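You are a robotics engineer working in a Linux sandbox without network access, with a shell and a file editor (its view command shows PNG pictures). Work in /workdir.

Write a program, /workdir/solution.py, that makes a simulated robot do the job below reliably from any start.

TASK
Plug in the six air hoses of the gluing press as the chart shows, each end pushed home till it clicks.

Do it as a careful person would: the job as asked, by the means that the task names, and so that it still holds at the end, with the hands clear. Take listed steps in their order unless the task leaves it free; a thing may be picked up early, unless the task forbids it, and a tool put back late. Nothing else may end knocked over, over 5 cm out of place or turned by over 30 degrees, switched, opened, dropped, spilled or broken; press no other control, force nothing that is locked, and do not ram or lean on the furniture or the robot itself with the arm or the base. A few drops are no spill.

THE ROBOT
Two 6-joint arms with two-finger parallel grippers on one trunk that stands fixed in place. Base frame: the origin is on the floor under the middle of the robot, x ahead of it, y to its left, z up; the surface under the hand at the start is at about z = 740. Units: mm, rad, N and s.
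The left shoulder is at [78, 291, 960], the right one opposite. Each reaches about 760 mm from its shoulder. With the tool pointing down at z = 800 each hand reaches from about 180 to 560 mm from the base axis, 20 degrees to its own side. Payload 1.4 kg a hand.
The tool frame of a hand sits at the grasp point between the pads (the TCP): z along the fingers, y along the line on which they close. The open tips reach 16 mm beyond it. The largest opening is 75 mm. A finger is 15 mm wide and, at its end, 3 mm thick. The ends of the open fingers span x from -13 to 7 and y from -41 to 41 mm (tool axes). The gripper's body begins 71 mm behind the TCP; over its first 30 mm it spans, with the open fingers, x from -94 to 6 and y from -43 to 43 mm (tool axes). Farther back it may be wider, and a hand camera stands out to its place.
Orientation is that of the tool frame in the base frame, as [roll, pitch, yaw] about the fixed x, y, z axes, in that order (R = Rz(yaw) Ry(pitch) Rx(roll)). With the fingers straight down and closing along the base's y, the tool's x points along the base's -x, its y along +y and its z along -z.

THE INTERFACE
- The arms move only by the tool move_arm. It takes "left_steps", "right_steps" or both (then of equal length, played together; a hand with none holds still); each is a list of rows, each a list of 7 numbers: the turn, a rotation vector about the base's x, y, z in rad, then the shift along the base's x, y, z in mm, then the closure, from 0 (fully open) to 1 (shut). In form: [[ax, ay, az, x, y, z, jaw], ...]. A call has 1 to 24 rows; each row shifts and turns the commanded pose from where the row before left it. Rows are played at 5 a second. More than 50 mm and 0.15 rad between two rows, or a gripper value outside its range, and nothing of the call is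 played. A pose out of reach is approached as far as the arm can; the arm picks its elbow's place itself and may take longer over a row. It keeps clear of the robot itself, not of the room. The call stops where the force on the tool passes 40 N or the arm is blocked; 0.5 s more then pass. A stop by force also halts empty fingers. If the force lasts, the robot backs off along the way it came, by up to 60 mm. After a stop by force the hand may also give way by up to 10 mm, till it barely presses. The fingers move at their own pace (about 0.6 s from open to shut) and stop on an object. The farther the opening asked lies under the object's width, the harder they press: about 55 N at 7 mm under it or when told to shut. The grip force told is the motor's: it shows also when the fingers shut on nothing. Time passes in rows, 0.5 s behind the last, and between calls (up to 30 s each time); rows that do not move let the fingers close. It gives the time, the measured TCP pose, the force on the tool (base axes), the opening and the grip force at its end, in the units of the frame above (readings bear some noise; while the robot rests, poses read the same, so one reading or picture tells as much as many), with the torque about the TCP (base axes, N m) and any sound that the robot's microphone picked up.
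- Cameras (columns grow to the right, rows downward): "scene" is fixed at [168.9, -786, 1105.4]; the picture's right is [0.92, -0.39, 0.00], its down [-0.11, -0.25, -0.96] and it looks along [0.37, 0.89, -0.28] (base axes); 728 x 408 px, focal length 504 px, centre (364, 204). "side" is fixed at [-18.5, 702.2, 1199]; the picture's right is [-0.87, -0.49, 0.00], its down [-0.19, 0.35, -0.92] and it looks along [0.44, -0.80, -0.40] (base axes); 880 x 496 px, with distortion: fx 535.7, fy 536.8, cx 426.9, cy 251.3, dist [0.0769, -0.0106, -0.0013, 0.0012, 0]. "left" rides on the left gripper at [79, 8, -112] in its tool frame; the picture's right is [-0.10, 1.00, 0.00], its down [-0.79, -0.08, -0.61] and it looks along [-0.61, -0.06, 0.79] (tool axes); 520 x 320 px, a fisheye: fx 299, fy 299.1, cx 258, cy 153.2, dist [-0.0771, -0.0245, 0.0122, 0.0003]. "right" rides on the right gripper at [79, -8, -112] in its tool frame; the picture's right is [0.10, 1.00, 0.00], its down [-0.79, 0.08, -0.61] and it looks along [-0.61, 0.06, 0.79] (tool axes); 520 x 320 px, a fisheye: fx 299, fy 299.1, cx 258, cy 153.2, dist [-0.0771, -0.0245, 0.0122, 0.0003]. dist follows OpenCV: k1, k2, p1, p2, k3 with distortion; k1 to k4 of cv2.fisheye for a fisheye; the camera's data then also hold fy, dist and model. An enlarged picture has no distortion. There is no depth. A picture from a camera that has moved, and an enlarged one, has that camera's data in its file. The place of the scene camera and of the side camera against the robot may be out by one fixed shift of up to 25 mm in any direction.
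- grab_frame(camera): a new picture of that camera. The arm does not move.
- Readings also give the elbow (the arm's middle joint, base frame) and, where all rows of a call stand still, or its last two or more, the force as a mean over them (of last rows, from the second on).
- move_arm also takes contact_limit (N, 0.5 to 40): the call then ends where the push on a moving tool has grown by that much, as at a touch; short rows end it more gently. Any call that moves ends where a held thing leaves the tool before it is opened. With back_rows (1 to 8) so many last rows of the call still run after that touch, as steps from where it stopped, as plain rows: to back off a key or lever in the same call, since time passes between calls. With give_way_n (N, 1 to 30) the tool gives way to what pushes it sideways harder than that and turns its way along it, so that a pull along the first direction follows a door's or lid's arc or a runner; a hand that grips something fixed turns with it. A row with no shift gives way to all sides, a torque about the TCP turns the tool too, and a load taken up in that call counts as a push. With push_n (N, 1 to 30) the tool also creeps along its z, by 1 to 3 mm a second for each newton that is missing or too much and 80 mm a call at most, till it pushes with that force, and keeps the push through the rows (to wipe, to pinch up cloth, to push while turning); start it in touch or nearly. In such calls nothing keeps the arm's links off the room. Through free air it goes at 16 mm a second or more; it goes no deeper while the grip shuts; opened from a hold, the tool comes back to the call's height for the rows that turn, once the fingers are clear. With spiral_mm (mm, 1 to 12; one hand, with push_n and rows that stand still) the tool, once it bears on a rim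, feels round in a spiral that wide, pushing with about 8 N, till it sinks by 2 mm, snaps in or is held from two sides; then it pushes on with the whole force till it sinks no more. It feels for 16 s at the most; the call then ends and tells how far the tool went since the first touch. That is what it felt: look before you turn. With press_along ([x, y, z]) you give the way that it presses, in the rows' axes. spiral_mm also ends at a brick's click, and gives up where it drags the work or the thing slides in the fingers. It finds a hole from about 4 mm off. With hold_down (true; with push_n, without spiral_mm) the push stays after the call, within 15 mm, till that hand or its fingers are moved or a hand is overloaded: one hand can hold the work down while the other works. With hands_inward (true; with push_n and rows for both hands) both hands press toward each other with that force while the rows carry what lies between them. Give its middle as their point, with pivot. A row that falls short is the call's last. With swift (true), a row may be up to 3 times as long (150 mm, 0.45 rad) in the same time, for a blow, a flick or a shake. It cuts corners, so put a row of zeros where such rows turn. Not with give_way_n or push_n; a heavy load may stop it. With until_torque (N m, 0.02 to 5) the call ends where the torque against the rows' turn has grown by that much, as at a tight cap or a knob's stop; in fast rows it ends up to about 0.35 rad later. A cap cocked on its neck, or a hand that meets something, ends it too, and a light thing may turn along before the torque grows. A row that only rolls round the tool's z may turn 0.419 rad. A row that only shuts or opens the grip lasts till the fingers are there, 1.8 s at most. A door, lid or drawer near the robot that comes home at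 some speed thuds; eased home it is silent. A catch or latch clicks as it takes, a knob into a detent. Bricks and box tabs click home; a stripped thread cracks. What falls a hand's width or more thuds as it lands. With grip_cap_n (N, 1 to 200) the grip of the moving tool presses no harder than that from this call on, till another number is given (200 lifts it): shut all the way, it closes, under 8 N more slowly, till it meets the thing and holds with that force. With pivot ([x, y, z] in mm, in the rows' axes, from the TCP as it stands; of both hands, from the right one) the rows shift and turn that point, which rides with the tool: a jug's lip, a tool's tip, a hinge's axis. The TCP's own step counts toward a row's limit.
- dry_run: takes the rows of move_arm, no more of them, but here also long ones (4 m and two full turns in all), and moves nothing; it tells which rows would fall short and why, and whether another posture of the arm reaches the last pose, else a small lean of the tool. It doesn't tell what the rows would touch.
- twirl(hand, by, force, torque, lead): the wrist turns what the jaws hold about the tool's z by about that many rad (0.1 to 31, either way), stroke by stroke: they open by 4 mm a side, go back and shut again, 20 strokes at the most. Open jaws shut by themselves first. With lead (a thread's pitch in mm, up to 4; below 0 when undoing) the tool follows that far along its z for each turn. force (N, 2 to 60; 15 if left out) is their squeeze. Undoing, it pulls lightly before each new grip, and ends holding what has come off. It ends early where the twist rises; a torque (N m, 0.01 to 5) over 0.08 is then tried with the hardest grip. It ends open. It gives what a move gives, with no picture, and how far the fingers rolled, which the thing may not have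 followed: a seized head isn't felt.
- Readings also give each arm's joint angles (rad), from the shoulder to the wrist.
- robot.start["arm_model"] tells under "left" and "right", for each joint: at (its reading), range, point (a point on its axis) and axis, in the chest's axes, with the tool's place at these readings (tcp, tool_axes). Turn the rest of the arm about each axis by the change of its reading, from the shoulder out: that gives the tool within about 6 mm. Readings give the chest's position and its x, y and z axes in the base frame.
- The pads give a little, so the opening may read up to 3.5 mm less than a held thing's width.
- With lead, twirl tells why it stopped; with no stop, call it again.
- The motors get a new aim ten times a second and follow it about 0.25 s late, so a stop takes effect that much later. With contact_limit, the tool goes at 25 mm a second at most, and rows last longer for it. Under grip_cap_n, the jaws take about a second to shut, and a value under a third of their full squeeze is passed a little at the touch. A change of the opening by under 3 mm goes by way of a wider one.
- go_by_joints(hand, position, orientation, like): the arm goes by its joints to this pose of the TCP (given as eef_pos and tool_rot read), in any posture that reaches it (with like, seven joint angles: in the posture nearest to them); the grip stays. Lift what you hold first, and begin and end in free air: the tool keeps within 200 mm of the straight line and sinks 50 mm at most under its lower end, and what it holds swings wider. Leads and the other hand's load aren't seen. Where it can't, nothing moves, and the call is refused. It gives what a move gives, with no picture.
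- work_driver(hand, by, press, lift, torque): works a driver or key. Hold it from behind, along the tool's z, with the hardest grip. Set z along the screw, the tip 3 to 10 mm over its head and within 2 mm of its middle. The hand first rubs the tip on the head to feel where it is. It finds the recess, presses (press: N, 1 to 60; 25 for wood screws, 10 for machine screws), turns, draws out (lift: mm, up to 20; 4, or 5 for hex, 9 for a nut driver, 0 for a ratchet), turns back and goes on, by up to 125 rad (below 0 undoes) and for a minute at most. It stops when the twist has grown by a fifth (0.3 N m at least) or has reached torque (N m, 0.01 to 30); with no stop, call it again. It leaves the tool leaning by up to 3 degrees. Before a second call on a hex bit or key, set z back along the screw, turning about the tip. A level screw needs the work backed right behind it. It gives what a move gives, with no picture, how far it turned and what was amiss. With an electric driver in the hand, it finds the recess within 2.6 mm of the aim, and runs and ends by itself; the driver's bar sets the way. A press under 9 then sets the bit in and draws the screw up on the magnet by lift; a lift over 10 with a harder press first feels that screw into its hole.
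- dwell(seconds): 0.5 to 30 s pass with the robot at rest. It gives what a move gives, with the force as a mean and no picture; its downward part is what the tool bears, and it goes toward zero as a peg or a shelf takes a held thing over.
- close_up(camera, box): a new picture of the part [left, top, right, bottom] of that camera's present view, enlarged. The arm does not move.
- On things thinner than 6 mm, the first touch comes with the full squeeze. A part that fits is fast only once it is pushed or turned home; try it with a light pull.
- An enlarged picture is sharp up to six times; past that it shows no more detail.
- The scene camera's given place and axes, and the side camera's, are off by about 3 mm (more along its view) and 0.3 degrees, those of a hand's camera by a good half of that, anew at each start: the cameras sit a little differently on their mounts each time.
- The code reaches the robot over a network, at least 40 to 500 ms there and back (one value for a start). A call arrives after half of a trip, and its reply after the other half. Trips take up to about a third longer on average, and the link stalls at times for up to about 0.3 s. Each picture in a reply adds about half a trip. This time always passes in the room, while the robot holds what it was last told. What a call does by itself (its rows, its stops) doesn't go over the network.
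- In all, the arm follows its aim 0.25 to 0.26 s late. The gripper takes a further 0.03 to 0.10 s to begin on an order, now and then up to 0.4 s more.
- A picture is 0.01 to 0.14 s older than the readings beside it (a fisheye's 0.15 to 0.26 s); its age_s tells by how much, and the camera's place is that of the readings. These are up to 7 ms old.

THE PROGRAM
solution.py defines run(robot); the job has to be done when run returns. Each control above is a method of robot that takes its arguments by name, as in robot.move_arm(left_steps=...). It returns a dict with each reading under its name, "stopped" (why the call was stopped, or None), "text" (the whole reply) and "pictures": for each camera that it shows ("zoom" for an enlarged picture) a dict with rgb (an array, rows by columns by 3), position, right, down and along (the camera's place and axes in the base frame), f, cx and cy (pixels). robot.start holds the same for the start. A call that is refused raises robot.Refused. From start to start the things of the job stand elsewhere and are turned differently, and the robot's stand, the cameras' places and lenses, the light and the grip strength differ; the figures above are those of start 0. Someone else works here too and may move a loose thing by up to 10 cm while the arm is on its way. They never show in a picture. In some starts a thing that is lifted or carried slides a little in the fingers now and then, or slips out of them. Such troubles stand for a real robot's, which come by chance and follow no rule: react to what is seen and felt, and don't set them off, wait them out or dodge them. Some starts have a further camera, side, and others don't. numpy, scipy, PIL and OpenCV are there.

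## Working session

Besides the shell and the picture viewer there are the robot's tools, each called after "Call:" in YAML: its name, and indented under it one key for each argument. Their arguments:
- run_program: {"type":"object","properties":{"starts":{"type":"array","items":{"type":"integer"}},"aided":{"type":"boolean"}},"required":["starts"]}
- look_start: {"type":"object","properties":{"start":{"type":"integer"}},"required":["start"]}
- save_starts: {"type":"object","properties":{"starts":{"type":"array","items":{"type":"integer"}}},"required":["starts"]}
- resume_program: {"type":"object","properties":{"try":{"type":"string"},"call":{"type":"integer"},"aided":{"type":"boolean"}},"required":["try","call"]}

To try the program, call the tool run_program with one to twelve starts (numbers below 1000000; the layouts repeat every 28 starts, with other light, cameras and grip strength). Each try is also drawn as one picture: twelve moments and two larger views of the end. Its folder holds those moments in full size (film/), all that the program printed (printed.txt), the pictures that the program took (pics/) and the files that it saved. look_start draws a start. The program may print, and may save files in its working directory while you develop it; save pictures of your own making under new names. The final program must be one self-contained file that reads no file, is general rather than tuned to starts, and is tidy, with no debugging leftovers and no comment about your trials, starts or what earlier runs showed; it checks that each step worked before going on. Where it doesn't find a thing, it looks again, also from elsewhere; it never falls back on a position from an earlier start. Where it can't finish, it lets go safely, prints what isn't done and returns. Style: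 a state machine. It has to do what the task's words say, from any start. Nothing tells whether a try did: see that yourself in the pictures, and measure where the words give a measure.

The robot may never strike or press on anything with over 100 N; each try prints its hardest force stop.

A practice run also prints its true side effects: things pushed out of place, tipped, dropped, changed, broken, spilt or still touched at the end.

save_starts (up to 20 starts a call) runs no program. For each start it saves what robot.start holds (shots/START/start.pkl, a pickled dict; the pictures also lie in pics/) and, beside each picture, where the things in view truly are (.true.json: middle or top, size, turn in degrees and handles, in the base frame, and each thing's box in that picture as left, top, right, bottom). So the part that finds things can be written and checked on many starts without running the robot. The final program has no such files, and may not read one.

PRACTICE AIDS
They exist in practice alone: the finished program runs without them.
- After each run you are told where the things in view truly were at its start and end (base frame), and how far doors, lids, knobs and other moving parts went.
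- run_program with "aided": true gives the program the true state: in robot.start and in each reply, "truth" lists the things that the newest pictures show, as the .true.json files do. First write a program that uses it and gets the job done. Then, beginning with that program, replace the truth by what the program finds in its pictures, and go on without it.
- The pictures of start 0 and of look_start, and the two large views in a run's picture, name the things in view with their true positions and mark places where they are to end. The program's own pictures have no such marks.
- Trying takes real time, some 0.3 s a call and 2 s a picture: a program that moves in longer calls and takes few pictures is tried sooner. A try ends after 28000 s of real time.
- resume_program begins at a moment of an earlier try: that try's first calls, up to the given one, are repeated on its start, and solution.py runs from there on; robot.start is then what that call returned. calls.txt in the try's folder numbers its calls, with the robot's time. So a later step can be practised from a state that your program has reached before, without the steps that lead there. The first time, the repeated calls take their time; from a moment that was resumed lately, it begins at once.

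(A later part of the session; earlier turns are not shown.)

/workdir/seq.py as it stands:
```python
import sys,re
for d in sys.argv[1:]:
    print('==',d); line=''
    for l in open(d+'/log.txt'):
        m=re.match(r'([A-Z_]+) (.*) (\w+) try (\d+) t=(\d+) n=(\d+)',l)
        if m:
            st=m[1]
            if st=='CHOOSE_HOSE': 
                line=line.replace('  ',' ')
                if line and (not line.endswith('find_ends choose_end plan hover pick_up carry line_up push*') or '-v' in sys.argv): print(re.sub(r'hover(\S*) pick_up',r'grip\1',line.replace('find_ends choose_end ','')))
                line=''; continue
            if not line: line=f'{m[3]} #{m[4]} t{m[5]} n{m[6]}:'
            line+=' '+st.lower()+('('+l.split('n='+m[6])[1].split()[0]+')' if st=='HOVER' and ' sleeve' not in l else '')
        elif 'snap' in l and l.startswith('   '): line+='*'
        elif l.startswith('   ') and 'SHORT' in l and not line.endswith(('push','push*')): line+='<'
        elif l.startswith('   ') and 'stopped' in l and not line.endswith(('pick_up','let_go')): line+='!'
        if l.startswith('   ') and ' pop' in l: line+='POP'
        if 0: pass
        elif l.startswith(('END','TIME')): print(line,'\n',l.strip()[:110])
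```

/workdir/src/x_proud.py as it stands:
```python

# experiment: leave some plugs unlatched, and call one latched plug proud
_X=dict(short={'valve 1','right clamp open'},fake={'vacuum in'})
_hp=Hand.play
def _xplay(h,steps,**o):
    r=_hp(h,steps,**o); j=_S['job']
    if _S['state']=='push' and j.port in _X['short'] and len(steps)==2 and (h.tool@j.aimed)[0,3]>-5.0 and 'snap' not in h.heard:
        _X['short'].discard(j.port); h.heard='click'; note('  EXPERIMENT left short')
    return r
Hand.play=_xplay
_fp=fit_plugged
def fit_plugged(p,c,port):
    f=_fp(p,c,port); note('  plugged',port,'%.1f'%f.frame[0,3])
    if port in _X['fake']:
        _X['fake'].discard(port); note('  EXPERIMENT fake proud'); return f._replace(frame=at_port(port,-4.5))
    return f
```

Call:
run_program:
  starts: [127,128,129,131,133,136,137,139,143,145,147,149]

```text
start 127: the program ran to its end; ended at 1026 s after 640 calls; force stops 0; side effects: none; picture: runs/018_start127/film.png
truly, at the start (base frame, mm): yellow air hose middle [282.0, 342.0, 743.0]; yellow hose plug middle [402.0, 290.0, 747.0], turned -125.0 degrees; yellow hose plug middle [371.0, 246.0, 747.0], turned -125.0 degrees; blue air hose middle [358.0, 177.0, 743.0]; blue hose plug middle [488.0, 192.0, 747.0], turned -95.0 degrees; blue hose plug middle [483.0, 138.0, 747.0], turned -95.0 degrees; green air hose middle [314.0, 32.0, 743.0]; green hose plug middle [429.0, 95.0, 747.0], turned -73.0 degrees; green hose plug middle [444.0, 43.0, 747.0], turned -73.0 degrees; black air hose middle [327.0, -67.0, 743.0]; black hose plug middle [444.0, -8.0, 747.0], turned -75.0 degrees; black hose plug middle [458.0, -60.0, 747.0], turned -75.0 degrees; red air hose middle [333.0, -175.0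, 743.0]; red hose plug middle [460.0, -146.0, 747.0], turned -89.0 degrees; red hose plug middle [461.0, -200.0, 747.0], turned -89.0 degrees; white air hose middle [321.0, -297.0, 743.0]
truly, at the end (base frame, mm): yellow air hose middle [436.0, -184.0, 766.0]; yellow hose plug middle [526.0, -67.0, 772.0], turned -88.0 degrees; yellow hose plug middle [526.0, -305.0, 772.0], turned -90.0 degrees; blue air hose middle [402.0, 141.0, 753.0]; blue hose plug middle [526.0, 162.0, 772.0], turned -90.0 degrees; blue hose plug middle [525.0, 85.0, 771.0], turned -90.0 degrees; green air hose middle [427.0, 143.0, 762.0]; green hose plug middle [526.0, 9.0, 772.0], turned 90.0 degrees; green hose plug middle [526.0, 285.0, 772.0], turned -90.0 degrees; black air hose middle [401.0, -148.0, 753.0]; black hose plug middle [526.0, -105.0, 772.0], turned -90.0 degrees; black hose plug middle [526.0, -182.0, 772.0], turned -90.0 degrees; red air hose middle [408.0, 148.0, 757.0]; red hose plug middle [526.0, 245.0, 772.0], turned -90.0 degrees; red hose plug middle [526.0, 47.0, 772.0], turned -90.0 degrees; white air hose middle [413.0, -147.0, 756.0]

start 128: the program ran to its end; ended at 1173 s after 714 calls; force stops 0; side effects: none; picture: runs/018_start128/film.png
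truly, at the start (base frame, mm): yellow air hose middle [287.0, 261.0, 743.0]; yellow hose plug middle [402.0, 322.0, 747.0], turned -74.0 degrees; yellow hose plug middle [417.0, 270.0, 747.0], turned -74.0 degrees; blue air hose middle [361.0, 189.0, 743.0]; blue hose plug middle [487.0, 226.0, 747.0], turned -84.0 degrees; blue hose plug middle [490.0, 173.0, 747.0], turned -89.0 degrees; green air hose middle [354.0, 95.0, 746.0]; green hose plug middle [481.0, 99.0, 747.0], turned 100.0 degrees; green hose plug middle [471.0, 63.0, 748.0], turned 65.0 degrees; black air hose middle [365.0, 50.0, 743.0]; black hose plug middle [490.0, 11.0, 747.0], turned -121.0 degrees; black hose plug middle [463.0, -36.0, 747.0], turned -120.0 degrees; red air hose middle [333.0, -214.0, 743.0]; red hose plug middle [453.0, -162.0, 747.0], turned -79.0 degrees; red hose plug middle [464.0, -215.0, 747.0], turned -79.0 degrees; white air hose middle [364.0, -368.0, 743.0]
truly, at the end (base frame, mm): yellow air hose middle [436.0, -185.0, 762.0]; yellow hose plug middle [526.0, -305.0, 772.0], turned -90.0 degrees; yellow hose plug middle [526.0, -67.0, 772.0], turned -90.0 degrees; blue air hose middle [401.0, 127.0, 752.0]; blue hose plug middle [526.0, 162.0, 772.0], turned -90.0 degrees; blue hose plug middle [526.0, 85.0, 771.0], turned -90.0 degrees; green air hose middle [423.0, 138.0, 759.0]; green hose plug middle [526.0, 9.0, 772.0], turned 90.0 degrees; green hose plug middle [526.0, 285.0, 772.0], turned 91.0 degrees; black air hose middle [401.0, -145.0, 752.0]; black hose plug middle [526.0, -105.0, 772.0], turned -90.0 degrees; black hose plug middle [526.0, -182.0, 772.0], turned -90.0 degrees; red air hose middle [407.0, 148.0, 762.0]; red hose plug middle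 [526.0, 47.0, 772.0], turned 90.0 degrees; red hose plug middle [525.0, 245.0, 772.0], turned 90.0 degrees; white air hose middle [412.0, -146.0, 756.0]

start 129: the program ran to its end; ended at 1403 s after 852 calls; force stops 0; side effects: none; picture: runs/018_start129/film.png
truly, at the start (base frame, mm): yellow air hose middle [275.0, 346.0, 743.0]; yellow hose plug middle [405.0, 328.0, 747.0], turned -110.0 degrees; yellow hose plug middle [386.0, 277.0, 747.0], turned -110.0 degrees; blue air hose middle [327.0, 176.0, 743.0]; blue hose plug middle [452.0, 213.0, 747.0], turned -85.0 degrees; blue hose plug middle [457.0, 160.0, 747.0], turned -85.0 degrees; green air hose middle [301.0, 46.0, 744.0]; green hose plug middle [430.0, 84.0, 747.0], turned -83.0 degrees; green hose plug middle [425.0, 33.0, 747.0], turned -82.0 degrees; black air hose middle [334.0, -11.0, 744.0]; black hose plug middle [463.0, -26.0, 747.0], turned -105.0 degrees; black hose plug middle [447.0, -78.0, 747.0], turned -110.0 degrees; red air hose middle [311.0, -210.0, 743.0]; red hose plug middle [426.0, -150.0, 747.0], turned -74.0 degrees; red hose plug middle [441.0, -202.0, 747.0], turned -74.0 degrees; white air hose middle [333.0, -319.0, 743.0]
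truly, at the end (base frame, mm): yellow air hose middle [422.0, -180.0, 764.0]; yellow hose plug middle [526.0, -305.0, 772.0], turned 89.0 degrees; yellow hose plug middle [526.0, -67.0, 772.0], turned 92.0 degrees; blue air hose middle [429.0, 121.0, 754.0]; blue hose plug middle [525.0, 162.0, 772.0], turned -90.0 degrees; blue hose plug middle [526.0, 85.0, 772.0], turned -91.0 degrees; green air hose middle [428.0, 120.0, 761.0]; green hose plug middle [526.0, 285.0, 772.0], turned -89.0 degrees; green hose plug middle [526.0, 9.0, 772.0], turned -90.0 degrees; black air hose middle [439.0, -73.0, 757.0]; black hose plug middle [526.0, -105.0, 772.0], turned -91.0 degrees; black hose plug middle [526.0, -182.0, 772.0], turned -91.0 degrees; red air hose middle [424.0, 108.0, 764.0]; red hose plug middle [525.0, 245.0, 772.0], turned 91.0 degrees; red hose plug middle [526.0, 47.0, 772.0], turned -90.0 degrees; white air hose middle [413.0, -146.0, 755.0]

start 131: the program ran to its end; ended at 1143 s after 639 calls; force stops 0; side effects: none; picture: runs/018_start131/film.png
truly, at the start (base frame, mm): yellow air hose middle [342.0, 243.0, 743.0]; yellow hose plug middle [466.0, 285.0, 747.0], turned -83.0 degrees; yellow hose plug middle [472.0, 232.0, 747.0], turned -83.0 degrees; blue air hose middle [268.0, 175.0, 743.0]; blue hose plug middle [396.0, 201.0, 747.0], turned -91.0 degrees; blue hose plug middle [395.0, 147.0, 747.0], turned -91.0 degrees; green air hose middle [362.0, 69.0, 743.0]; green hose plug middle [490.0, 91.0, 747.0], turned -92.0 degrees; green hose plug middle [488.0, 37.0, 747.0], turned -92.0 degrees; black air hose middle [367.0, -83.0, 743.0]; black hose plug middle [495.0, -66.0, 747.0], turned -96.0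 degrees; black hose plug middle [494.0, -119.0, 747.0], turned -94.0 degrees; red air hose middle [281.0, -93.0, 744.0]; red hose plug middle [411.0, -77.0, 747.0], turned -101.0 degrees; red hose plug middle [401.0, -154.0, 747.0], turned -103.0 degrees; white air hose middle [268.0, -258.0, 743.0]
truly, at the end (base frame, mm): yellow air hose middle [413.0, -191.0, 760.0]; yellow hose plug middle [526.0, -67.0, 772.0], turned -90.0 degrees; yellow hose plug middle [526.0, -305.0, 772.0], turned -90.0 degrees; blue air hose middle [450.0, 84.0, 762.0]; blue hose plug middle [526.0, 162.0, 772.0], turned -90.0 degrees; blue hose plug middle [525.0, 85.0, 772.0], turned -89.0 degrees; green air hose middle [442.0, 140.0, 770.0]; green hose plug middle [526.0, 9.0, 772.0], turned 92.0 degrees; green hose plug middle [525.0, 285.0, 772.0], turned -90.0 degrees; black air hose middle [400.0, -142.0, 755.0]; black hose plug middle [526.0, -105.0, 772.0], turned -90.0 degrees; black hose plug middle [525.0, -182.0, 772.0], turned -90.0 degrees; red air hose middle [432.0, 139.0, 766.0]; red hose plug middle [526.0, 47.0, 772.0], turned -89.0 degrees; red hose plug middle [526.0, 245.0, 772.0], turned -90.0 degrees; white air hose middle [413.0, -144.0, 754.0]

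start 133: the program ran to its end; ended at 1135 s after 728 calls; force stops 0; side effects: none; picture: runs/018_start133/film.png
truly, at the start (base frame, mm): yellow air hose middle [308.0, 336.0, 743.0]; yellow hose plug middle [439.0, 335.0, 747.0], turned -102.0 degrees; yellow hose plug middle [427.0, 282.0, 747.0], turned -102.0 degrees; blue air hose middle [324.0, 182.0, 744.0]; blue hose plug middle [442.0, 239.0, 747.0], turned -78.0 degrees; blue hose plug middle [453.0, 188.0, 747.0], turned -78.0 degrees; green air hose middle [331.0, 145.0, 744.0]; green hose plug middle [455.0, 115.0, 747.0], turned -115.0 degrees; green hose plug middle [438.0, 66.0, 747.0], turned -116.0 degrees; black air hose middle [368.0, -92.0, 743.0]; black hose plug middle [494.0, -57.0, 747.0], turned -86.0 degrees; black hose plug middle [497.0, -111.0, 747.0], turned -86.0 degrees; red air hose middle [309.0, -267.0, 743.0]; red hose plug middle [407.0, -181.0, 747.0], turned -61.0 degrees; red hose plug middle [433.0, -228.0, 747.0], turned -61.0 degrees; white air hose middle [383.0, -396.0, 743.0]
truly, at the end (base frame, mm): yellow air hose middle [413.0, -186.0, 763.0]; yellow hose plug middle [526.0, -305.0, 772.0], turned 91.0 degrees; yellow hose plug middle [526.0, -67.0, 772.0], turned 91.0 degrees; blue air hose middle [444.0, 133.0, 759.0]; blue hose plug middle [525.0, 162.0, 772.0], turned -90.0 degrees; blue hose plug middle [526.0, 85.0, 772.0], turned -92.0 degrees; green air hose middle [438.0, 147.0, 766.0]; green hose plug middle [526.0, 285.0, 772.0], turned 90.0 degrees; green hose plug middle [526.0, 9.0, 772.0], turned 90.0 degrees; black air hose middle [401.0, -146.0, 753.0]; black hose plug middle [526.0, -105.0, 772.0], turned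 -90.0 degrees; black hose plug middle [526.0, -182.0, 772.0], turned -90.0 degrees; red air hose middle [408.0, 149.0, 760.0]; red hose plug middle [526.0, 47.0, 772.0], turned 90.0 degrees; red hose plug middle [526.0, 245.0, 772.0], turned 90.0 degrees; white air hose middle [412.0, -146.0, 756.0]

start 136: the program ran to its end; ended at 1200 s after 768 calls; force stops 0; side effects: none; picture: runs/018_start136/film.png
truly, at the start (base frame, mm): yellow air hose middle [325.0, 318.0, 743.0]; yellow hose plug middle [454.0, 297.0, 747.0], turned -111.0 degrees; yellow hose plug middle [434.0, 247.0, 747.0], turned -111.0 degrees; blue air hose middle [353.0, 214.0, 743.0]; blue hose plug middle [482.0, 189.0, 747.0], turned -113.0 degrees; blue hose plug middle [461.0, 140.0, 747.0], turned -113.0 degrees; green air hose middle [354.0, 113.0, 743.0]; green hose plug middle [478.0, 72.0, 747.0], turned -120.0 degrees; green hose plug middle [450.0, 26.0, 747.0], turned -120.0 degrees; black air hose middle [330.0, -23.0, 743.0]; black hose plug middle [459.0, -42.0, 747.0], turned -110.0 degrees; black hose plug middle [440.0, -93.0, 747.0], turned -110.0 degrees; red air hose middle [306.0, -235.0, 743.0]; red hose plug middle [415.0, -165.0, 747.0], turned -69.0 degrees; red hose plug middle [434.0, -215.0, 747.0], turned -69.0 degrees; white air hose middle [340.0, -354.0, 743.0]
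truly, at the end (base frame, mm): yellow air hose middle [413.0, -188.0, 759.0]; yellow hose plug middle [526.0, -305.0, 772.0], turned 90.0 degrees; yellow hose plug middle [526.0, -67.0, 772.0], turned 90.0 degrees; blue air hose middle [446.0, 136.0, 767.0]; blue hose plug middle [526.0, 162.0, 772.0], turned -90.0 degrees; blue hose plug middle [526.0, 85.0, 772.0], turned -89.0 degrees; green air hose middle [440.0, 143.0, 757.0]; green hose plug middle [526.0, 9.0, 772.0], turned -91.0 degrees; green hose plug middle [526.0, 285.0, 772.0], turned -89.0 degrees; black air hose middle [401.0, -150.0, 753.0]; black hose plug middle [526.0, -105.0, 772.0], turned -90.0 degrees; black hose plug middle [526.0, -182.0, 772.0], turned -90.0 degrees; red air hose middle [408.0, 147.0, 758.0]; red hose plug middle [526.0, 47.0, 772.0], turned 90.0 degrees; red hose plug middle [526.0, 245.0, 772.0], turned 90.0 degrees; white air hose middle [412.0, -146.0, 756.0]

start 137: the program ran to its end; ended at 943 s after 629 calls; force stops 0; side effects: none; picture: runs/018_start137/film.png
truly, at the start (base frame, mm): yellow air hose middle [368.0, 344.0, 743.0]; yellow hose plug middle [497.0, 321.0, 747.0], turned -112.0 degrees; yellow hose plug middle [477.0, 271.0, 747.0], turned -112.0 degrees; blue air hose middle [297.0, 141.0, 743.0]; blue hose plug middle [423.0, 172.0, 747.0], turned -88.0 degrees; blue hose plug middle [425.0, 118.0, 747.0], turned -88.0 degrees; green air hose middle [329.0, 51.0, 743.0]; green hose plug middle [456.0, 78.0, 747.0], turned -90.0 degrees; green hose plug middle [456.0, 24.0, 747.0], turned -90.0 degrees; black air hose middle [337.0, -105.0, 743.0]; black hose plug middle [462.0, -67.0, 747.0], turned -85.0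 degrees; black hose plug middle [467.0, -121.0, 747.0], turned -85.0 degrees; red air hose middle [321.0, -255.0, 743.0]; red hose plug middle [432.0, -186.0, 747.0], turned -70.0 degrees; red hose plug middle [450.0, -236.0, 747.0], turned -70.0 degrees; white air hose middle [374.0, -364.0, 743.0]
truly, at the end (base frame, mm): yellow air hose middle [414.0, -194.0, 757.0]; yellow hose plug middle [526.0, -67.0, 772.0], turned -90.0 degrees; yellow hose plug middle [526.0, -305.0, 772.0], turned -90.0 degrees; blue air hose middle [401.0, 133.0, 752.0]; blue hose plug middle [526.0, 162.0, 772.0], turned -90.0 degrees; blue hose plug middle [526.0, 85.0, 771.0], turned -90.0 degrees; green air hose middle [443.0, 148.0, 760.0]; green hose plug middle [526.0, 9.0, 772.0], turned -90.0 degrees; green hose plug middle [526.0, 285.0, 772.0], turned -90.0 degrees; black air hose middle [401.0, -149.0, 753.0]; black hose plug middle [526.0, -105.0, 772.0], turned -90.0 degrees; black hose plug middle [526.0, -182.0, 772.0], turned -90.0 degrees; red air hose middle [408.0, 151.0, 759.0]; red hose plug middle [526.0, 47.0, 772.0], turned 89.0 degrees; red hose plug middle [526.0, 245.0, 772.0], turned 90.0 degrees; white air hose middle [413.0, -147.0, 756.0]

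start 139: the program ran to its end; ended at 1144 s after 628 calls; force stops 0; side effects: none; picture: runs/018_start139/film.png
truly, at the start (base frame, mm): yellow air hose middle [348.0, 310.0, 743.0]; yellow hose plug middle [478.0, 296.0, 747.0], turned -108.0 degrees; yellow hose plug middle [461.0, 245.0, 747.0], turned -108.0 degrees; blue air hose middle [325.0, 206.0, 743.0]; blue hose plug middle [456.0, 194.0, 747.0], turned -107.0 degrees; blue hose plug middle [440.0, 142.0, 747.0], turned -107.0 degrees; green air hose middle [313.0, 5.0, 743.0]; green hose plug middle [436.0, 49.0, 747.0], turned -82.0 degrees; green hose plug middle [443.0, -5.0, 747.0], turned -82.0 degrees; black air hose middle [328.0, -70.0, 743.0]; black hose plug middle [457.0, -46.0, 747.0], turned -91.0 degrees; black hose plug middle [455.0, -100.0, 747.0], turned -91.0 degrees; red air hose middle [345.0, -264.0, 743.0]; red hose plug middle [440.0, -175.0, 747.0], turned -59.0 degrees; red hose plug middle [468.0, -221.0, 747.0], turned -59.0 degrees; white air hose middle [324.0, -393.0, 743.0]
truly, at the end (base frame, mm): yellow air hose middle [422.0, -204.0, 764.0]; yellow hose plug middle [526.0, -305.0, 772.0], turned 90.0 degrees; yellow hose plug middle [526.0, -67.0, 772.0], turned 90.0 degrees; blue air hose middle [400.0, 125.0, 753.0]; blue hose plug middle [526.0, 162.0, 772.0], turned -90.0 degrees; blue hose plug middle [526.0, 85.0, 771.0], turned -90.0 degrees; green air hose middle [421.0, 147.0, 757.0]; green hose plug middle [526.0, 285.0, 772.0], turned -90.0 degrees; green hose plug middle [526.0, 9.0, 772.0], turned -90.0 degrees; black air hose middle [401.0, -149.0, 753.0]; black hose plug middle [526.0, -105.0, 772.0], turned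 -90.0 degrees; black hose plug middle [526.0, -182.0, 772.0], turned -90.0 degrees; red air hose middle [417.0, 168.0, 763.0]; red hose plug middle [526.0, 47.0, 772.0], turned 90.0 degrees; red hose plug middle [525.0, 245.0, 772.0], turned 90.0 degrees; white air hose middle [412.0, -146.0, 756.0]

start 143: the program ran to its end; ended at 1150 s after 651 calls; force stops 0; side effects: none; picture: runs/018_start143/film.png
truly, at the start (base frame, mm): yellow air hose middle [370.0, 356.0, 743.0]; yellow hose plug middle [498.0, 334.0, 747.0], turned -112.0 degrees; yellow hose plug middle [478.0, 284.0, 747.0], turned -112.0 degrees; blue air hose middle [295.0, 185.0, 743.0]; blue hose plug middle [426.0, 181.0, 747.0], turned -104.0 degrees; blue hose plug middle [412.0, 128.0, 747.0], turned -104.0 degrees; green air hose middle [348.0, 60.0, 743.0]; green hose plug middle [479.0, 56.0, 747.0], turned -104.0 degrees; green hose plug middle [466.0, 4.0, 747.0], turned -104.0 degrees; black air hose middle [358.0, -90.0, 743.0]; black hose plug middle [484.0, -56.0, 747.0], turned -87.0 degrees; black hose plug middle [487.0, -110.0, 747.0], turned -87.0 degrees; red air hose middle [286.0, -235.0, 743.0]; red hose plug middle [381.0, -145.0, 747.0], turned -59.0 degrees; red hose plug middle [409.0, -191.0, 747.0], turned -59.0 degrees; white air hose middle [306.0, -341.0, 743.0]
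truly, at the end (base frame, mm): yellow air hose middle [418.0, -201.0, 758.0]; yellow hose plug middle [526.0, -67.0, 772.0], turned -89.0 degrees; yellow hose plug middle [526.0, -305.0, 772.0], turned -90.0 degrees; blue air hose middle [418.0, 148.0, 756.0]; blue hose plug middle [525.0, 162.0, 772.0], turned -90.0 degrees; blue hose plug middle [526.0, 85.0, 772.0], turned -89.0 degrees; green air hose middle [421.0, 146.0, 757.0]; green hose plug middle [526.0, 285.0, 772.0], turned -90.0 degrees; green hose plug middle [526.0, 9.0, 772.0], turned -90.0 degrees; black air hose middle [401.0, -152.0, 753.0]; black hose plug middle [526.0, -105.0, 772.0], turned -90.0 degrees; black hose plug middle [526.0, -182.0, 772.0], turned -90.0 degrees; red air hose middle [409.0, 147.0, 760.0]; red hose plug middle [526.0, 47.0, 772.0], turned 90.0 degrees; red hose plug middle [526.0, 245.0, 772.0], turned 90.0 degrees; white air hose middle [413.0, -146.0, 757.0]

start 145: the program ran to its end; ended at 1254 s after 767 calls; force stops 0; side effects: none; picture: runs/018_start145/film.png
truly, at the start (base frame, mm): yellow air hose middle [306.0, 308.0, 743.0]; yellow hose plug middle [437.0, 309.0, 747.0], turned -101.0 degrees; yellow hose plug middle [426.0, 256.0, 747.0], turned -101.0 degrees; blue air hose middle [269.0, 149.0, 743.0]; blue hose plug middle [400.0, 157.0, 747.0], turned -99.0 degrees; blue hose plug middle [392.0, 103.0, 747.0], turned -99.0 degrees; green air hose middle [358.0, 59.0, 743.0]; green hose plug middle [483.0, 104.0, 747.0], turned -87.0 degrees; green hose plug middle [486.0, 50.0, 747.0], turned -87.0 degrees; black air hose middle [329.0, -83.0, 743.0]; black hose plug middle [439.0, -14.0, 747.0], turned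 -70.0 degrees; black hose plug middle [458.0, -64.0, 747.0], turned -70.0 degrees; red air hose middle [348.0, -189.0, 744.0]; red hose plug middle [456.0, -125.0, 747.0], turned -71.0 degrees; red hose plug middle [481.0, -172.0, 747.0], turned -77.0 degrees; white air hose middle [321.0, -237.0, 744.0]
truly, at the end (base frame, mm): yellow air hose middle [413.0, -186.0, 763.0]; yellow hose plug middle [526.0, -305.0, 772.0], turned 89.0 degrees; yellow hose plug middle [526.0, -67.0, 772.0], turned 90.0 degrees; blue air hose middle [455.0, 138.0, 783.0]; blue hose plug middle [526.0, 85.0, 772.0], turned -91.0 degrees; blue hose plug middle [526.0, 162.0, 772.0], turned 90.0 degrees; green air hose middle [452.0, 149.0, 754.0]; green hose plug middle [526.0, 9.0, 772.0], turned -90.0 degrees; green hose plug middle [526.0, 285.0, 772.0], turned -89.0 degrees; black air hose middle [400.0, -140.0, 753.0]; black hose plug middle [525.0, -105.0, 772.0], turned -90.0 degrees; black hose plug middle [526.0, -182.0, 772.0], turned -90.0 degrees; red air hose middle [414.0, 160.0, 759.0]; red hose plug middle [526.0, 47.0, 772.0], turned 90.0 degrees; red hose plug middle [526.0, 245.0, 772.0], turned 90.0 degrees; white air hose middle [413.0, -146.0, 756.0]

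start 147: the program ran to its end; ended at 1041 s after 648 calls; force stops 0; side effects: none; picture: runs/018_start147/film.png
truly, at the start (base frame, mm): yellow air hose middle [320.0, 199.0, 745.0]; yellow hose plug middle [412.0, 290.0, 747.0], turned -57.0 degrees; yellow hose plug middle [444.0, 246.0, 747.0], turned -57.0 degrees; blue air hose middle [359.0, 237.0, 743.0]; blue hose plug middle [483.0, 193.0, 747.0], turned -121.0 degrees; blue hose plug middle [454.0, 147.0, 747.0], turned -121.0 degrees; green air hose middle [294.0, 32.0, 743.0]; green hose plug middle [424.0, 44.0, 747.0], turned -97.0 degrees; green hose plug middle [418.0, -9.0, 747.0], turned -97.0 degrees; black air hose middle [354.0, -58.0, 743.0]; black hose plug middle [480.0, -12.0, 747.0], turned -90.0 degrees; black hose plug middle [479.0, -66.0, 747.0], turned -90.0 degrees; red air hose middle [290.0, -168.0, 743.0]; red hose plug middle [418.0, -148.0, 747.0], turned -93.0 degrees; red hose plug middle [415.0, -202.0, 747.0], turned -93.0 degrees; white air hose middle [355.0, -262.0, 743.0]
truly, at the end (base frame, mm): yellow air hose middle [418.0, -203.0, 758.0]; yellow hose plug middle [526.0, -67.0, 772.0], turned -89.0 degrees; yellow hose plug middle [526.0, -305.0, 772.0], turned -90.0 degrees; blue air hose middle [401.0, 128.0, 752.0]; blue hose plug middle [526.0, 162.0, 772.0], turned -90.0 degrees; blue hose plug middle [526.0, 85.0, 771.0], turned -90.0 degrees; green air hose middle [420.0, 147.0, 758.0]; green hose plug middle [526.0, 285.0, 772.0], turned -90.0 degrees; green hose plug middle [526.0, 9.0, 772.0], turned -90.0 degrees; black air hose middle [402.0, -155.0, 753.0]; black hose plug middle [526.0, -105.0, 772.0], turned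 -90.0 degrees; black hose plug middle [526.0, -182.0, 772.0], turned -90.0 degrees; red air hose middle [442.0, 134.0, 771.0]; red hose plug middle [526.0, 47.0, 772.0], turned 89.0 degrees; red hose plug middle [526.0, 245.0, 772.0], turned 90.0 degrees; white air hose middle [412.0, -147.0, 756.0]

start 149: the program ran to its end; ended at 1296 s after 816 calls; force stops 0; side effects: none; picture: runs/018_start149/film.png
truly, at the start (base frame, mm): yellow air hose middle [310.0, 268.0, 743.0]; yellow hose plug middle [424.0, 332.0, 747.0], turned -73.0 degrees; yellow hose plug middle [440.0, 280.0, 747.0], turned -73.0 degrees; blue air hose middle [322.0, 174.0, 743.0]; blue hose plug middle [453.0, 167.0, 747.0], turned -105.0 degrees; blue hose plug middle [439.0, 115.0, 747.0], turned -105.0 degrees; green air hose middle [321.0, 32.0, 744.0]; green hose plug middle [445.0, 57.0, 747.0], turned -88.0 degrees; green hose plug middle [451.0, 6.0, 747.0], turned -95.0 degrees; black air hose middle [339.0, -18.0, 743.0]; black hose plug middle [466.0, -59.0, 747.0], turned -117.0 degrees; black hose plug middle [434.0, -101.0, 747.0], turned -111.0 degrees; red air hose middle [332.0, -201.0, 743.0]; red hose plug middle [454.0, -183.0, 747.0], turned -82.0 degrees; red hose plug middle [462.0, -236.0, 747.0], turned -82.0 degrees; white air hose middle [259.0, -248.0, 743.0]
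truly, at the end (base frame, mm): yellow air hose middle [453.0, -199.0, 761.0]; yellow hose plug middle [525.0, -305.0, 772.0], turned -90.0 degrees; yellow hose plug middle [526.0, -67.0, 772.0], turned 92.0 degrees; blue air hose middle [400.0, 121.0, 752.0]; blue hose plug middle [526.0, 162.0, 772.0], turned -90.0 degrees; blue hose plug middle [525.0, 85.0, 771.0], turned -89.0 degrees; green air hose middle [421.0, 148.0, 756.0]; green hose plug middle [526.0, 285.0, 772.0], turned -90.0 degrees; green hose plug middle [526.0, 9.0, 772.0], turned -90.0 degrees; black air hose middle [401.0, -139.0, 752.0]; black hose plug middle [526.0, -105.0, 772.0], turned -90.0 degrees; black hose plug middle [526.0, -182.0, 772.0], turned -90.0 degrees; red air hose middle [414.0, 168.0, 761.0]; red hose plug middle [526.0, 245.0, 772.0], turned -90.0 degrees; red hose plug middle [526.0, 47.0, 772.0], turned -90.0 degrees; white air hose middle [433.0, -154.0, 762.0]
```

```bash
cd /workdir; rm -rf src_v5; cp -r src src_v5; python3 seq.py runs/018_* | grep -v "get_bearings" | cut -c1-150; cat runs/018_*/printed.txt | head
```

```text
== runs/018_start127
blue #1 t137 n80: plan grip carry line_up push
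white #2 t388 n241: plan grip carry line_up push
red #1 t427 n267: plan_lift grip(hose) lift lay_down
yellow #1 t594 n357: plan_lift grip(hose) lift lay_down
yellow #3 t743 n422: plan_relay grip(nut) relay let_go
yellow #4 t825 n479: inspect grip push*
black #3 t874 n518: inspect grip push*
blue #5 t996 n614: inspect finish 
 END open [] {'black': 5, 'blue': 5, 'green': 2, 'white': 5, 'red': 3, 'yellow': 4}
== runs/018_start128
blue #1 t144 n78: plan grip carry line_up push
green #1 t228 n137: plan_lift grip(hose) lift lay_down
white #2 t462 n258: plan grip carry line_up push
red #1 t501 n285: plan_lift grip(hose) lift lay_down
yellow #1 t672 n375: plan_lift grip(hose) lift lay_down
yellow #2 t743 n402: plan grip
yellow #3 t767 n418: plan grip
yellow #4 t789 n433: plan grip
yellow #6 t861 n484: plan_relay grip(nut) relay let_go
yellow #7 t901 n506: plan grip carry line_up push line_up push*
yellow #7 t978 n552: inspect grip push*
black #3 t1024 n590: inspect grip push*
blue #5 t1143 n688: inspect finish 
 END open [] {'black': 5, 'blue': 5, 'green': 3, 'white': 5, 'red': 3, 'yellow': 7}
== runs/018_start129
blue #1 t141 n77: plan grip carry line_up push
green #2 t275 n171: plan_relay grip(hose) relay let_go
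white #2 t428 n256: plan grip carry line_up push
red #1 t467 n283: plan_lift grip(hose) lift lay_down
red #3 t598 n342: plan_relay grip(hose)
red #4 t620 n357: plan_relay grip relay! let_go
red #5 t658 n377: plan_relay grip(hose) relay! let_go
yellow #1 t747 n427: plan_lift grip(hose) lift lay_down
yellow #3 t887 n492: plan_relay hover(hose)
yellow #4 t904 n503: find_ends< choose_end plan_relay grip(hose) relay let_go
yellow #5 t960 n529: plan_relay grip relay let_go
yellow #6 t994 n552: plan_relay grip(nut) relay let_go
yellow #7 t1025 n573: plan_relay grip relay let_go
yellow #8 t1058 n596: plan_relay grip(nut) relay let_go
yellow #9 t1134 n648: inspect grip push*
black #3 t1181 n687: inspect grip push line_up take_anew relay let_go
blue #6 t1373 n826: inspect finish 
 END open [] {'black': 5, 'blue': 6, 'green': 3, 'white': 5, 'red': 6, 'yellow': 9}
== runs/018_start131
blue #1 t146 n77: plan grip carry line_up push
white #2 t433 n237: plan grip carry line_up push
red #1 t479 n264: plan_lift grip(hose) lift lay_down
red #3 t618 n324: plan_relay grip(hose) let_go
yellow #1 t707 n380: plan_lift grip(hose) lift lay_down
yellow #3 t904 n475: inspect grip push*
black #3 t962 n514: inspect grip push*
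blue #5 t1106 n613: inspect finish 
 END open [] {'black': 5, 'blue': 5, 'green': 2, 'white': 5, 'red': 4, 'yellow': 3}
== runs/018_start133
blue #1 t129 n78: plan grip carry line_up push
green #1 t213 n138: plan_lift grip(hose) lift lay_down
white #2 t447 n263: plan grip carry line_up push
red #1 t483 n289: plan_lift grip(hose) lift lay_down
yellow #1 t649 n379: plan_lift grip(hose) lift lay_down
yellow #3 t828 n476: inspect grip push*
black #3 t872 n514: inspect grip push line_up push line_up take_anew relay let_go
blue #6 t1036 n651: plan_relay grip(nut) relay let_go
blue #7 t1106 n702: inspect finish 
 END open [] {'black': 5, 'blue': 7, 'green': 3, 'white': 5, 'red': 3, 'yellow': 3}
== runs/018_start136
blue #1 t135 n76: plan grip carry line_up push
green #2 t273 n168: plan_relay grip(hose) relay let_go
white #2 t421 n253: plan grip carry line_up push
red #1 t459 n279: plan_lift grip(hose) lift lay_down
yellow #1 t629 n371: plan_lift grip(hose) lift lay_down
yellow #3 t816 n471: inspect grip push line_up push line_up push*
black #3 t910 n557: inspect grip push line_up take_anew relay let_go
blue #6 t1057 n666: plan_relay grip(nut) relay let_go
blue #7 t1089 n687: plan_relay grip relay let_go
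blue #8 t1170 n742: inspect finish 
 END open [] {'black': 5, 'blue': 8, 'green': 3, 'white': 5, 'red': 3, 'yellow': 3}
== runs/018_start137
blue #1 t129 n78: plan grip carry line_up push
white #2 t363 n234: plan grip carry line_up push
red #1 t399 n260: plan_lift grip(hose) lift lay_down
yellow #1 t560 n351: plan_lift grip(hose) lift lay_down
yellow #2 t638 n379: plan grip carry line_up push line_up push*
yellow #3 t761 n466: inspect grip push*
black #3 t803 n504: inspect grip push*
blue #5 t916 n603: inspect finish 
 END open [] {'black': 5, 'blue': 5, 'green': 2, 'white': 5, 'red': 3, 'yellow': 3}
== runs/018_start139
blue #1 t150 n78: plan grip carry line_up push
white #2 t432 n233: plan grip carry line_up push
red #1 t475 n259: plan_lift grip(hose) lift lay_down
yellow #1 t670 n352: plan_lift grip(hose)
yellow #2 t701 n370: plan_lift grip(hose) lift lay_down
yellow #4 t910 n469: inspect grip push*
black #3 t965 n508: inspect grip push*
blue #5 t1108 n602: inspect finish 
 END open [] {'black': 5, 'blue': 5, 'green': 2, 'white': 5, 'red': 3, 'yellow': 4}
== runs/018_start143
blue #1 t143 n77: plan grip carry line_up push
white #2 t414 n233: plan grip carry line_up push
red #1 t456 n259: plan_lift grip(hose) lift lay_down
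yellow #1 t644 n353: plan_lift grip(hose) lift lay_down
yellow #3 t844 n444: inspect grip push*
black #3 t897 n482: inspect grip push line_up take_anew relay let_go
blue #6 t1115 n625: inspect finish 
 END open [] {'black': 5, 'blue': 6, 'green': 2, 'white': 5, 'red': 3, 'yellow': 3}
== runs/018_start145
blue #1 t146 n81: plan grip carry line_up push
blue #2 t193 n110: plan_relay grip(nut) relay let_go
blue #3 t228 n131: plan_relay grip(hose) relay let_go
green #2 t370 n214: plan_relay grip(nut) relay let_go
white #2 t524 n304: plan grip carry line_up push
red #1 t567 n332: plan_lift grip(hose) lift lay_down
yellow #1 t743 n423: plan_lift grip(hose) lift lay_down
yellow #3 t936 n525: inspect grip push line_up push*
black #3 t1017 n593: inspect grip push line_up take_anew relay let_go
blue #8 t1222 n741: inspect finish 
 END open [] {'black': 5, 'blue': 8, 'green': 3, 'white': 5, 'red': 3, 'yellow': 3}
== runs/018_start147
blue #1 t142 n83: plan grip carry line_up push
white #2 t391 n241: plan grip carry line_up push
red #1 t430 n268: plan_lift grip(hose) lift lay_down
red #3 t558 n327: plan_relay grip(nut)
yellow #1 t638 n379: plan_lift grip(hose) lift lay_down
yellow #3 t839 n490: inspect grip push*
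black #3 t890 n529: inspect grip push*
blue #5 t1010 n622: inspect finish 
 END open [] {'black': 5, 'blue': 5, 'green': 2, 'white': 5, 'red': 4, 'yellow': 3}
== runs/018_start149
blue #1 t143 n80: plan grip carry line_up push
white #2 t395 n237: plan_relay grip(nut) relay let_go
white #3 t433 n257: plan grip carry line_up push
red #1 t471 n284: plan_lift grip(hose) lift lay_down
red #2 t538 n310: plan grip
yellow #1 t668 n392: plan_lift grip(hose) lift lay_down
yellow #2 t739 n418: plan grip carry line_up push line_up let_go
yellow #3 t804 n457: plan grip carry line_up push line_up push line_up push line_up take_anew relay let_go
yellow #5 t1052 n622: inspect grip push*POP line_up push line_up push*
black #3 t1148 n706: inspect grip push*
blue #5 t1265 n790: inspect finish 
 END open [] {'black': 5, 'blue': 5, 'green': 2, 'white': 6, 'red': 4, 'yellow': 5}
```

```bash
cd /workdir; for s in 129 143 149; do echo == $s; grep -n "EXPERIMENT" -B1 runs/018_start$s/log.txt | grep -v "^--" | cut -c1-140 | head -4; done; grep "plugged" runs/018_start*/log.txt | awk '{v=$NF; if (v<-3.0) print}' | sed 's#runs/018_start##; s#/log.txt: *plugged##' | tr '\n' ';'; echo; awk '/^HOVER valve 1 blue try 5/,/^TAKE_ANEW/' runs/018_start143/log.txt | cut -c1-150; awk '/^HOVER right clamp open white try 6/,/^CHOOSE_HOSE/' runs/018_start149/log.txt | cut -c1-150 | head -32
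```

```text
== 129
164-   103 180s l 2 [-0.2 -0.8  0.4  4.2 -0.7  1.5] at [-32.6  96.2  41.4] F [-5.3  1.8  0.6] gap 14.4   
165:  EXPERIMENT left short
418-   280 463s r 2 [-0.  -0.9 -0.2  4.3 -0.3  1.1] at [ -31.7 -255.2   43.7] F [-5.1  0.   4.1] gap 14.3   
419:  EXPERIMENT left short
== 143
165-   103 187s l 2 [-0.2 -0.8  0.1  4.4 -0.5  1.4] at [-31.8  94.   41.4] F [-4.5  1.4  3.7] gap 14.6   
166:  EXPERIMENT left short
386-   256 452s r 2 [ 0.  -0.9 -0.   4.4  0.3  0.7] at [ -32.6 -256.5   43.3] F [-9.7 -1.   6.5] gap 14.3   
387:  EXPERIMENT left short
== 149
167-   106 182s l 2 [-0.5 -0.6  0.3  4.4 -0.7  1.1] at [-31.8  98.   41.7] F [-4.1 -0.5  4.6] gap 14.6   
168:  EXPERIMENT left short
421-   281 467s r 2 [-0.1 -1.   0.   4.3 -0.5  0.9] at [ -30.4 -252.7   39.1] F [-3.9  0.4  4.2] gap 14.5   
422:  EXPERIMENT left short
127 right clamp open -7.8;127 valve 1 -8.7;127 valve 1 -8.7;128 right clamp open -7.1;128 valve 1 -8.2;128 valve 1 -8.1;129 right clamp open -7.9;129 valve 1 -9.4;129 valve 1 -9.1;131 right clamp open -7.8;131 valve 1 -7.9;131 valve 1 -7.9;133 right clamp open -7.1;133 valve 1 -9.2;133 valve 1 -9.2;136 right clamp open -7.8;136 valve 1 -10.5;136 valve 1 -10.4;137 right clamp open -7.5;137 valve 1 -8.4;137 valve 1 -8.4;139 right clamp open -7.1;139 valve 1 -7.1;139 valve 1 -7.4;143 right clamp open -6.9;143 valve 1 -8.2;143 valve 1 -8.2;145 right clamp open -8.0;145 valve 1 -10.4;145 valve 1 -10.4;147 right clamp open -6.7;147 valve 1 -7.7;147 valve 1 -7.6;147 right clamp open -3.1;147 right clamp open -3.3;149 right clamp open -8.0;149 valve 1 -7.7;149 valve 1 -7.6;149 valve 1 -3.2;
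HOVER valve 1 blue try 5 t=1009 n=561 sleeve -18 lean 40 flip 0 left (-8.2 95.0 32.0 h-0 p0) push
   562 1012s l 13 [   1.8  -27.4   -0.8  207.8 -297.7 -134.3] at [-42.5  91.   91.4] F [-3.1  0.8  0.2] gap 35.9   
  look 564 left sighted True offset [-0.   0.1  0.1  0.7 -0.3  0. ]
PICK_UP valve 1 blue try 5 t=1014 n=564 
   565 1016s l 3 [ -0.1  -0.6   0.5   9.6   4.  -33.8] at [-34.3  97.4  58.6] F [-1.4 -0.4  1.3] gap 24.1   
   566 1017s l 1 [-0.1  0.1 -0.3  0.4 -2.4 -1.5] at [-34.2  95.1  55.7] F [-2.4  0.7  0.9] gap 24.1   
   567 1019s l 7 [  0.   0.   0.   0.   0. -14.] at [-33.4  93.9  42.1] F [-0.3  0.1  1.1] gap 24.1   
   568 1020s l 1 [0. 0. 0. 0. 0. 0.] at [-33.1  93.9  41.9] F [-1.2  0.4  2.9] gap 14.8   
PUSH valve 1 blue try 5 t=1020 n=568 
   569 1021s l 2 [ 0.   0.  -0.   4.5 -0.  -0. ] at [-32.2  95.   42. ] F [-6.4  2.2  4.4] gap 14.8   
   570 1023s l 2 [-0.2 -0.4 -0.1  4.5 -1.  -0.2] at [-31.3  95.9  41.6] F [-8.   2.4  7.8] gap 14.8   
   571 1024s l 2 [-0.8 -0.9  0.1  4.4 -1.8  0.1] at [-30.6  95.4  40.4] F [-7.7  0.6  8.9] gap 14.8   
   572 1025s l 2 [-0.5 -0.8  0.1  4.4 -1.4  1.3] at [-30.   95.4  39.7] F [-11.1   2.4   9.8] gap 14.8   
   573 1026s l 2 [-0.4 -1.1  0.3  4.4 -1.3  1.8] at [-29.7  95.1  38.9] F [-14.4   3.5  12. ] gap 14.8   
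   574 1027s l 2 [-0.3 -1.1  0.2  4.4 -1.1  2.5] at [-29.2  94.9  38.7] F [-10.7   1.1  10.5] gap 14.7   
   575 1028s l 2 [-0.4 -1.   0.2  4.4 -0.9  2.7] at [-28.6  94.7  38.2] F [-13.5   1.   10.5] gap 14.7   
   576 1030s l 2 [-0.2 -0.8  0.2  4.5 -0.7  3.2] at [-28.2  94.5  38.7] F [-13.7   1.6   9.9] gap 14.7   
   577 1031s l 2 [-0.4 -1.1  0.1  4.4 -0.6  2.7] at [-27.9  94.5  38.8] F [-17.9   3.2   8.9] gap 14.7   
   578 1032s l 2 [-0.3 -1.2  0.2  4.4 -0.5  2.6] at [-27.5  94.7  38.6] F [-15.7   0.7  12. ] gap 14.7   
   579 1034s l 4 [  3.7   9.7  -1.6 -39.   10.  -19.8] at [-30.1  94.6  38.3] F [-3.1  0.3  0.9] gap 14.7   SHORT
   580 1035s l 3 [  0.1   0.    0.  -22.    0.    0. ] at [-46.2  92.4  38.8] F [ 1.5 -0.9 -0.1] gap 14.7   
LINE_UP valve 1 blue try 5 t=1035 n=580 
   581 1036s l 1 [ 0.4 -0.3  0.6 -7.6  2.6  4.1] at [-57.8  97.3  39.7] F [ 1.6 -2.   0. ] gap 14.7   
  look 583 left sighted True offset [-0.2  0.2 -0.   0.2  1.3  1. ]
  fit 584 blue (-32.6 96.7 28.4 h-0 p-1) -> (-30.5 100.6 27.7 h3 p7) [160  73  71  53  14] 
  fit 584 blue (-32.6 99.2 28.4 h-0 p-1) -> (-30.3 100.5 27.9 h-0 p7) [164  73  53  57  10] 
  fit 584 blue (-32.6 101.7 28.4 h-0 p-1) -> (-30.4 100.6 28.0 h0 p7) [164  73  54  57  11] 
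TAKE_ANEW valve 1 blue try 5 t=1037 n=584 
HOVER right clamp open white try 6 t=1083 n=648 sleeve -18 lean 40 flip 0 right (-8.0 -255.0 32.0 h-0 p0) push
   649 1086s r 11 [   1.5  -29.1    0.8  208.8  152.3 -122.3] at [ -44.6 -253.8   94.2] F [-0.6  0.3  1.4] gap 35.8   
  look 651 right sighted True offset [-0.1 -0.   0.1  0.1  0.2 -0.6]
PICK_UP right clamp open white try 6 t=1087 n=651 
   652 1089s r 3 [  0.   -0.3  -0.4  11.4  -1.  -37.6] at [ -33.1 -254.9   57.4] F [-0.1  0.8  2.4] gap 24.1   
   653 1091s r 8 [  0.   0.   0.   0.   0. -16.] at [ -33.3 -254.7   40.7] F [-1.1  0.3  1.2] gap 24.1   
   654 1092s r 1 [0. 0. 0. 0. 0. 0.] at [ -33.4 -254.5   40.2] F [-0.3  0.7  1.9] gap 14.4   
PUSH right clamp open white try 6 t=1092 n=654 
   655 1093s r 2 [ 0.   0.   0.   4.5 -0.1  0. ] at [ -32.1 -254.8   39.8] F [-8.8  0.5  8.4] gap 14.4   
   656 1094s r 2 [ 0.  -0.6 -0.   4.4  0.2  0.4] at [ -31.1 -254.4   39.8] F [-11.6  -0.3  11.1] gap 14.3   
   657 1096s r 2 [ 0.1 -1.1  0.   4.3 -0.2  0.4] at [ -30.2 -254.9   37.6] F [-16.6   0.6  16.1] gap 14.3   
   658 1097s r 2 [-0.1 -0.9 -0.   4.3  0.3  2.4] at [ -29.7 -255.    37.4] F [-15.2   1.   13.8] gap 14.3   
   659 1098s r 2 [ 0.  -1.2 -0.1  4.3  0.4  2.6] at [ -29.5 -254.7   37.4] F [-13.2   0.3  15. ] gap 14.3   
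   660 1099s r 2 [ 0.3 -1.1  0.   4.3  0.   2.6] at [ -28.8 -255.    37.2] F [-17.5   0.5  15.1] gap 14.3   
   661 1100s r 2 [ 0.2 -1.  -0.1  4.3  0.4  2.7] at [ -28.3 -255.1   37. ] F [-17.3   0.4  17.4] gap 14.3   
   662 1101s r 2 [ 0.  -0.9 -0.2  4.3  0.5  2.9] at [ -27.7 -254.7   37.4] F [-18.2  -0.7  13.2] gap 14.3   
   663 1102s r 2 [ 0.  -1.1 -0.1  4.3  0.1  2.6] at [ -26.9 -254.9   37.2] F [-22.4  -1.2  16.6] gap 14.3   
   664 1103s r 2 [ 0.1 -1.  -0.1  4.3  0.3  2.8] at [ -26.1 -254.9   37.3] F [-20.5  -0.6  16.5] gap 14.3   
   665 1104s r 2 [ 0.3 -0.9  0.1  4.3  0.2  2.6] at [ -25.1 -255.1   37.1] F [-19.8   1.   17.7] gap 14.3   
   666 1106s r 4 [ -0.9  10.9   0.5 -39.1  -2.6 -25.4] at [ -27.3 -254.6   37.2] F [-2.2  0.5  4.6] gap 14.3 snap  SHORT
   667 1107s r 3 [  0.   -0.    0.  -21.9  -0.1  -0.1] at [ -38.7 -253.3   40.8] F [ 2.6  0.1 -0.8] gap 14.3 pop  
LINE_UP right clamp open white try 6 t=1107 n=667 
   668 1108s r 1 [ -0.7   1.2  -0.3 -15.7  -1.7   0.2] at [ -61.6 -257.2   36.6] F [ 1.1 -0.8 -0.4] gap 14.3   
  look 670 right sighted True offset [ 0.   0.   0.2  0.2 -0.8 -0. ]
  fit 671 white (-36.4 -260.9 26.9 h-0 p-2) -> (-33.4 -260.6 24.3 h-1 p-2) [145  27  40  60   7] 
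  fit 671 white (-36.4 -258.4 26.8 h-0 p-2) -> (-33.4 -260.6 24.3 h-1 p-2) [144  27  40  59   7] 
  fit 671 white (-36.4 -255.9 26.8 h-0 p-2) -> (-33.1 -260.5 24.3 h-1 p-2) [139  26  38  60   6] 
PUSH right clamp open white try 6 t=1109 n=671 
   672 1111s r 2 [ 0.4 -2.   0.4  4.   5.5  7.1] at [ -59.5 -253.6   42.3] F [ 2.5 -0.2 -1.6] gap 14.3   
   673 1112s r 2 [ 0.2 -0.4  0.1  4.4  0.8  0.7] at [ -53.7 -252.5   45.5] F [-0.5  0.3  0.3] gap 14.3   
   674 1114s r 2 [ 0.2  0.1  0.1  4.5  0.2 -1. ] at [ -48.  -251.9   45.5] F [-1.4  0.  -0.2] gap 14.3   
   675 1115s r 2 [-0.1  0.2  0.   4.6 -0.1 -1. ] at [ -43.4 -251.4   44. ] F [-3.  -0.3  0.9] gap 14.3   
```

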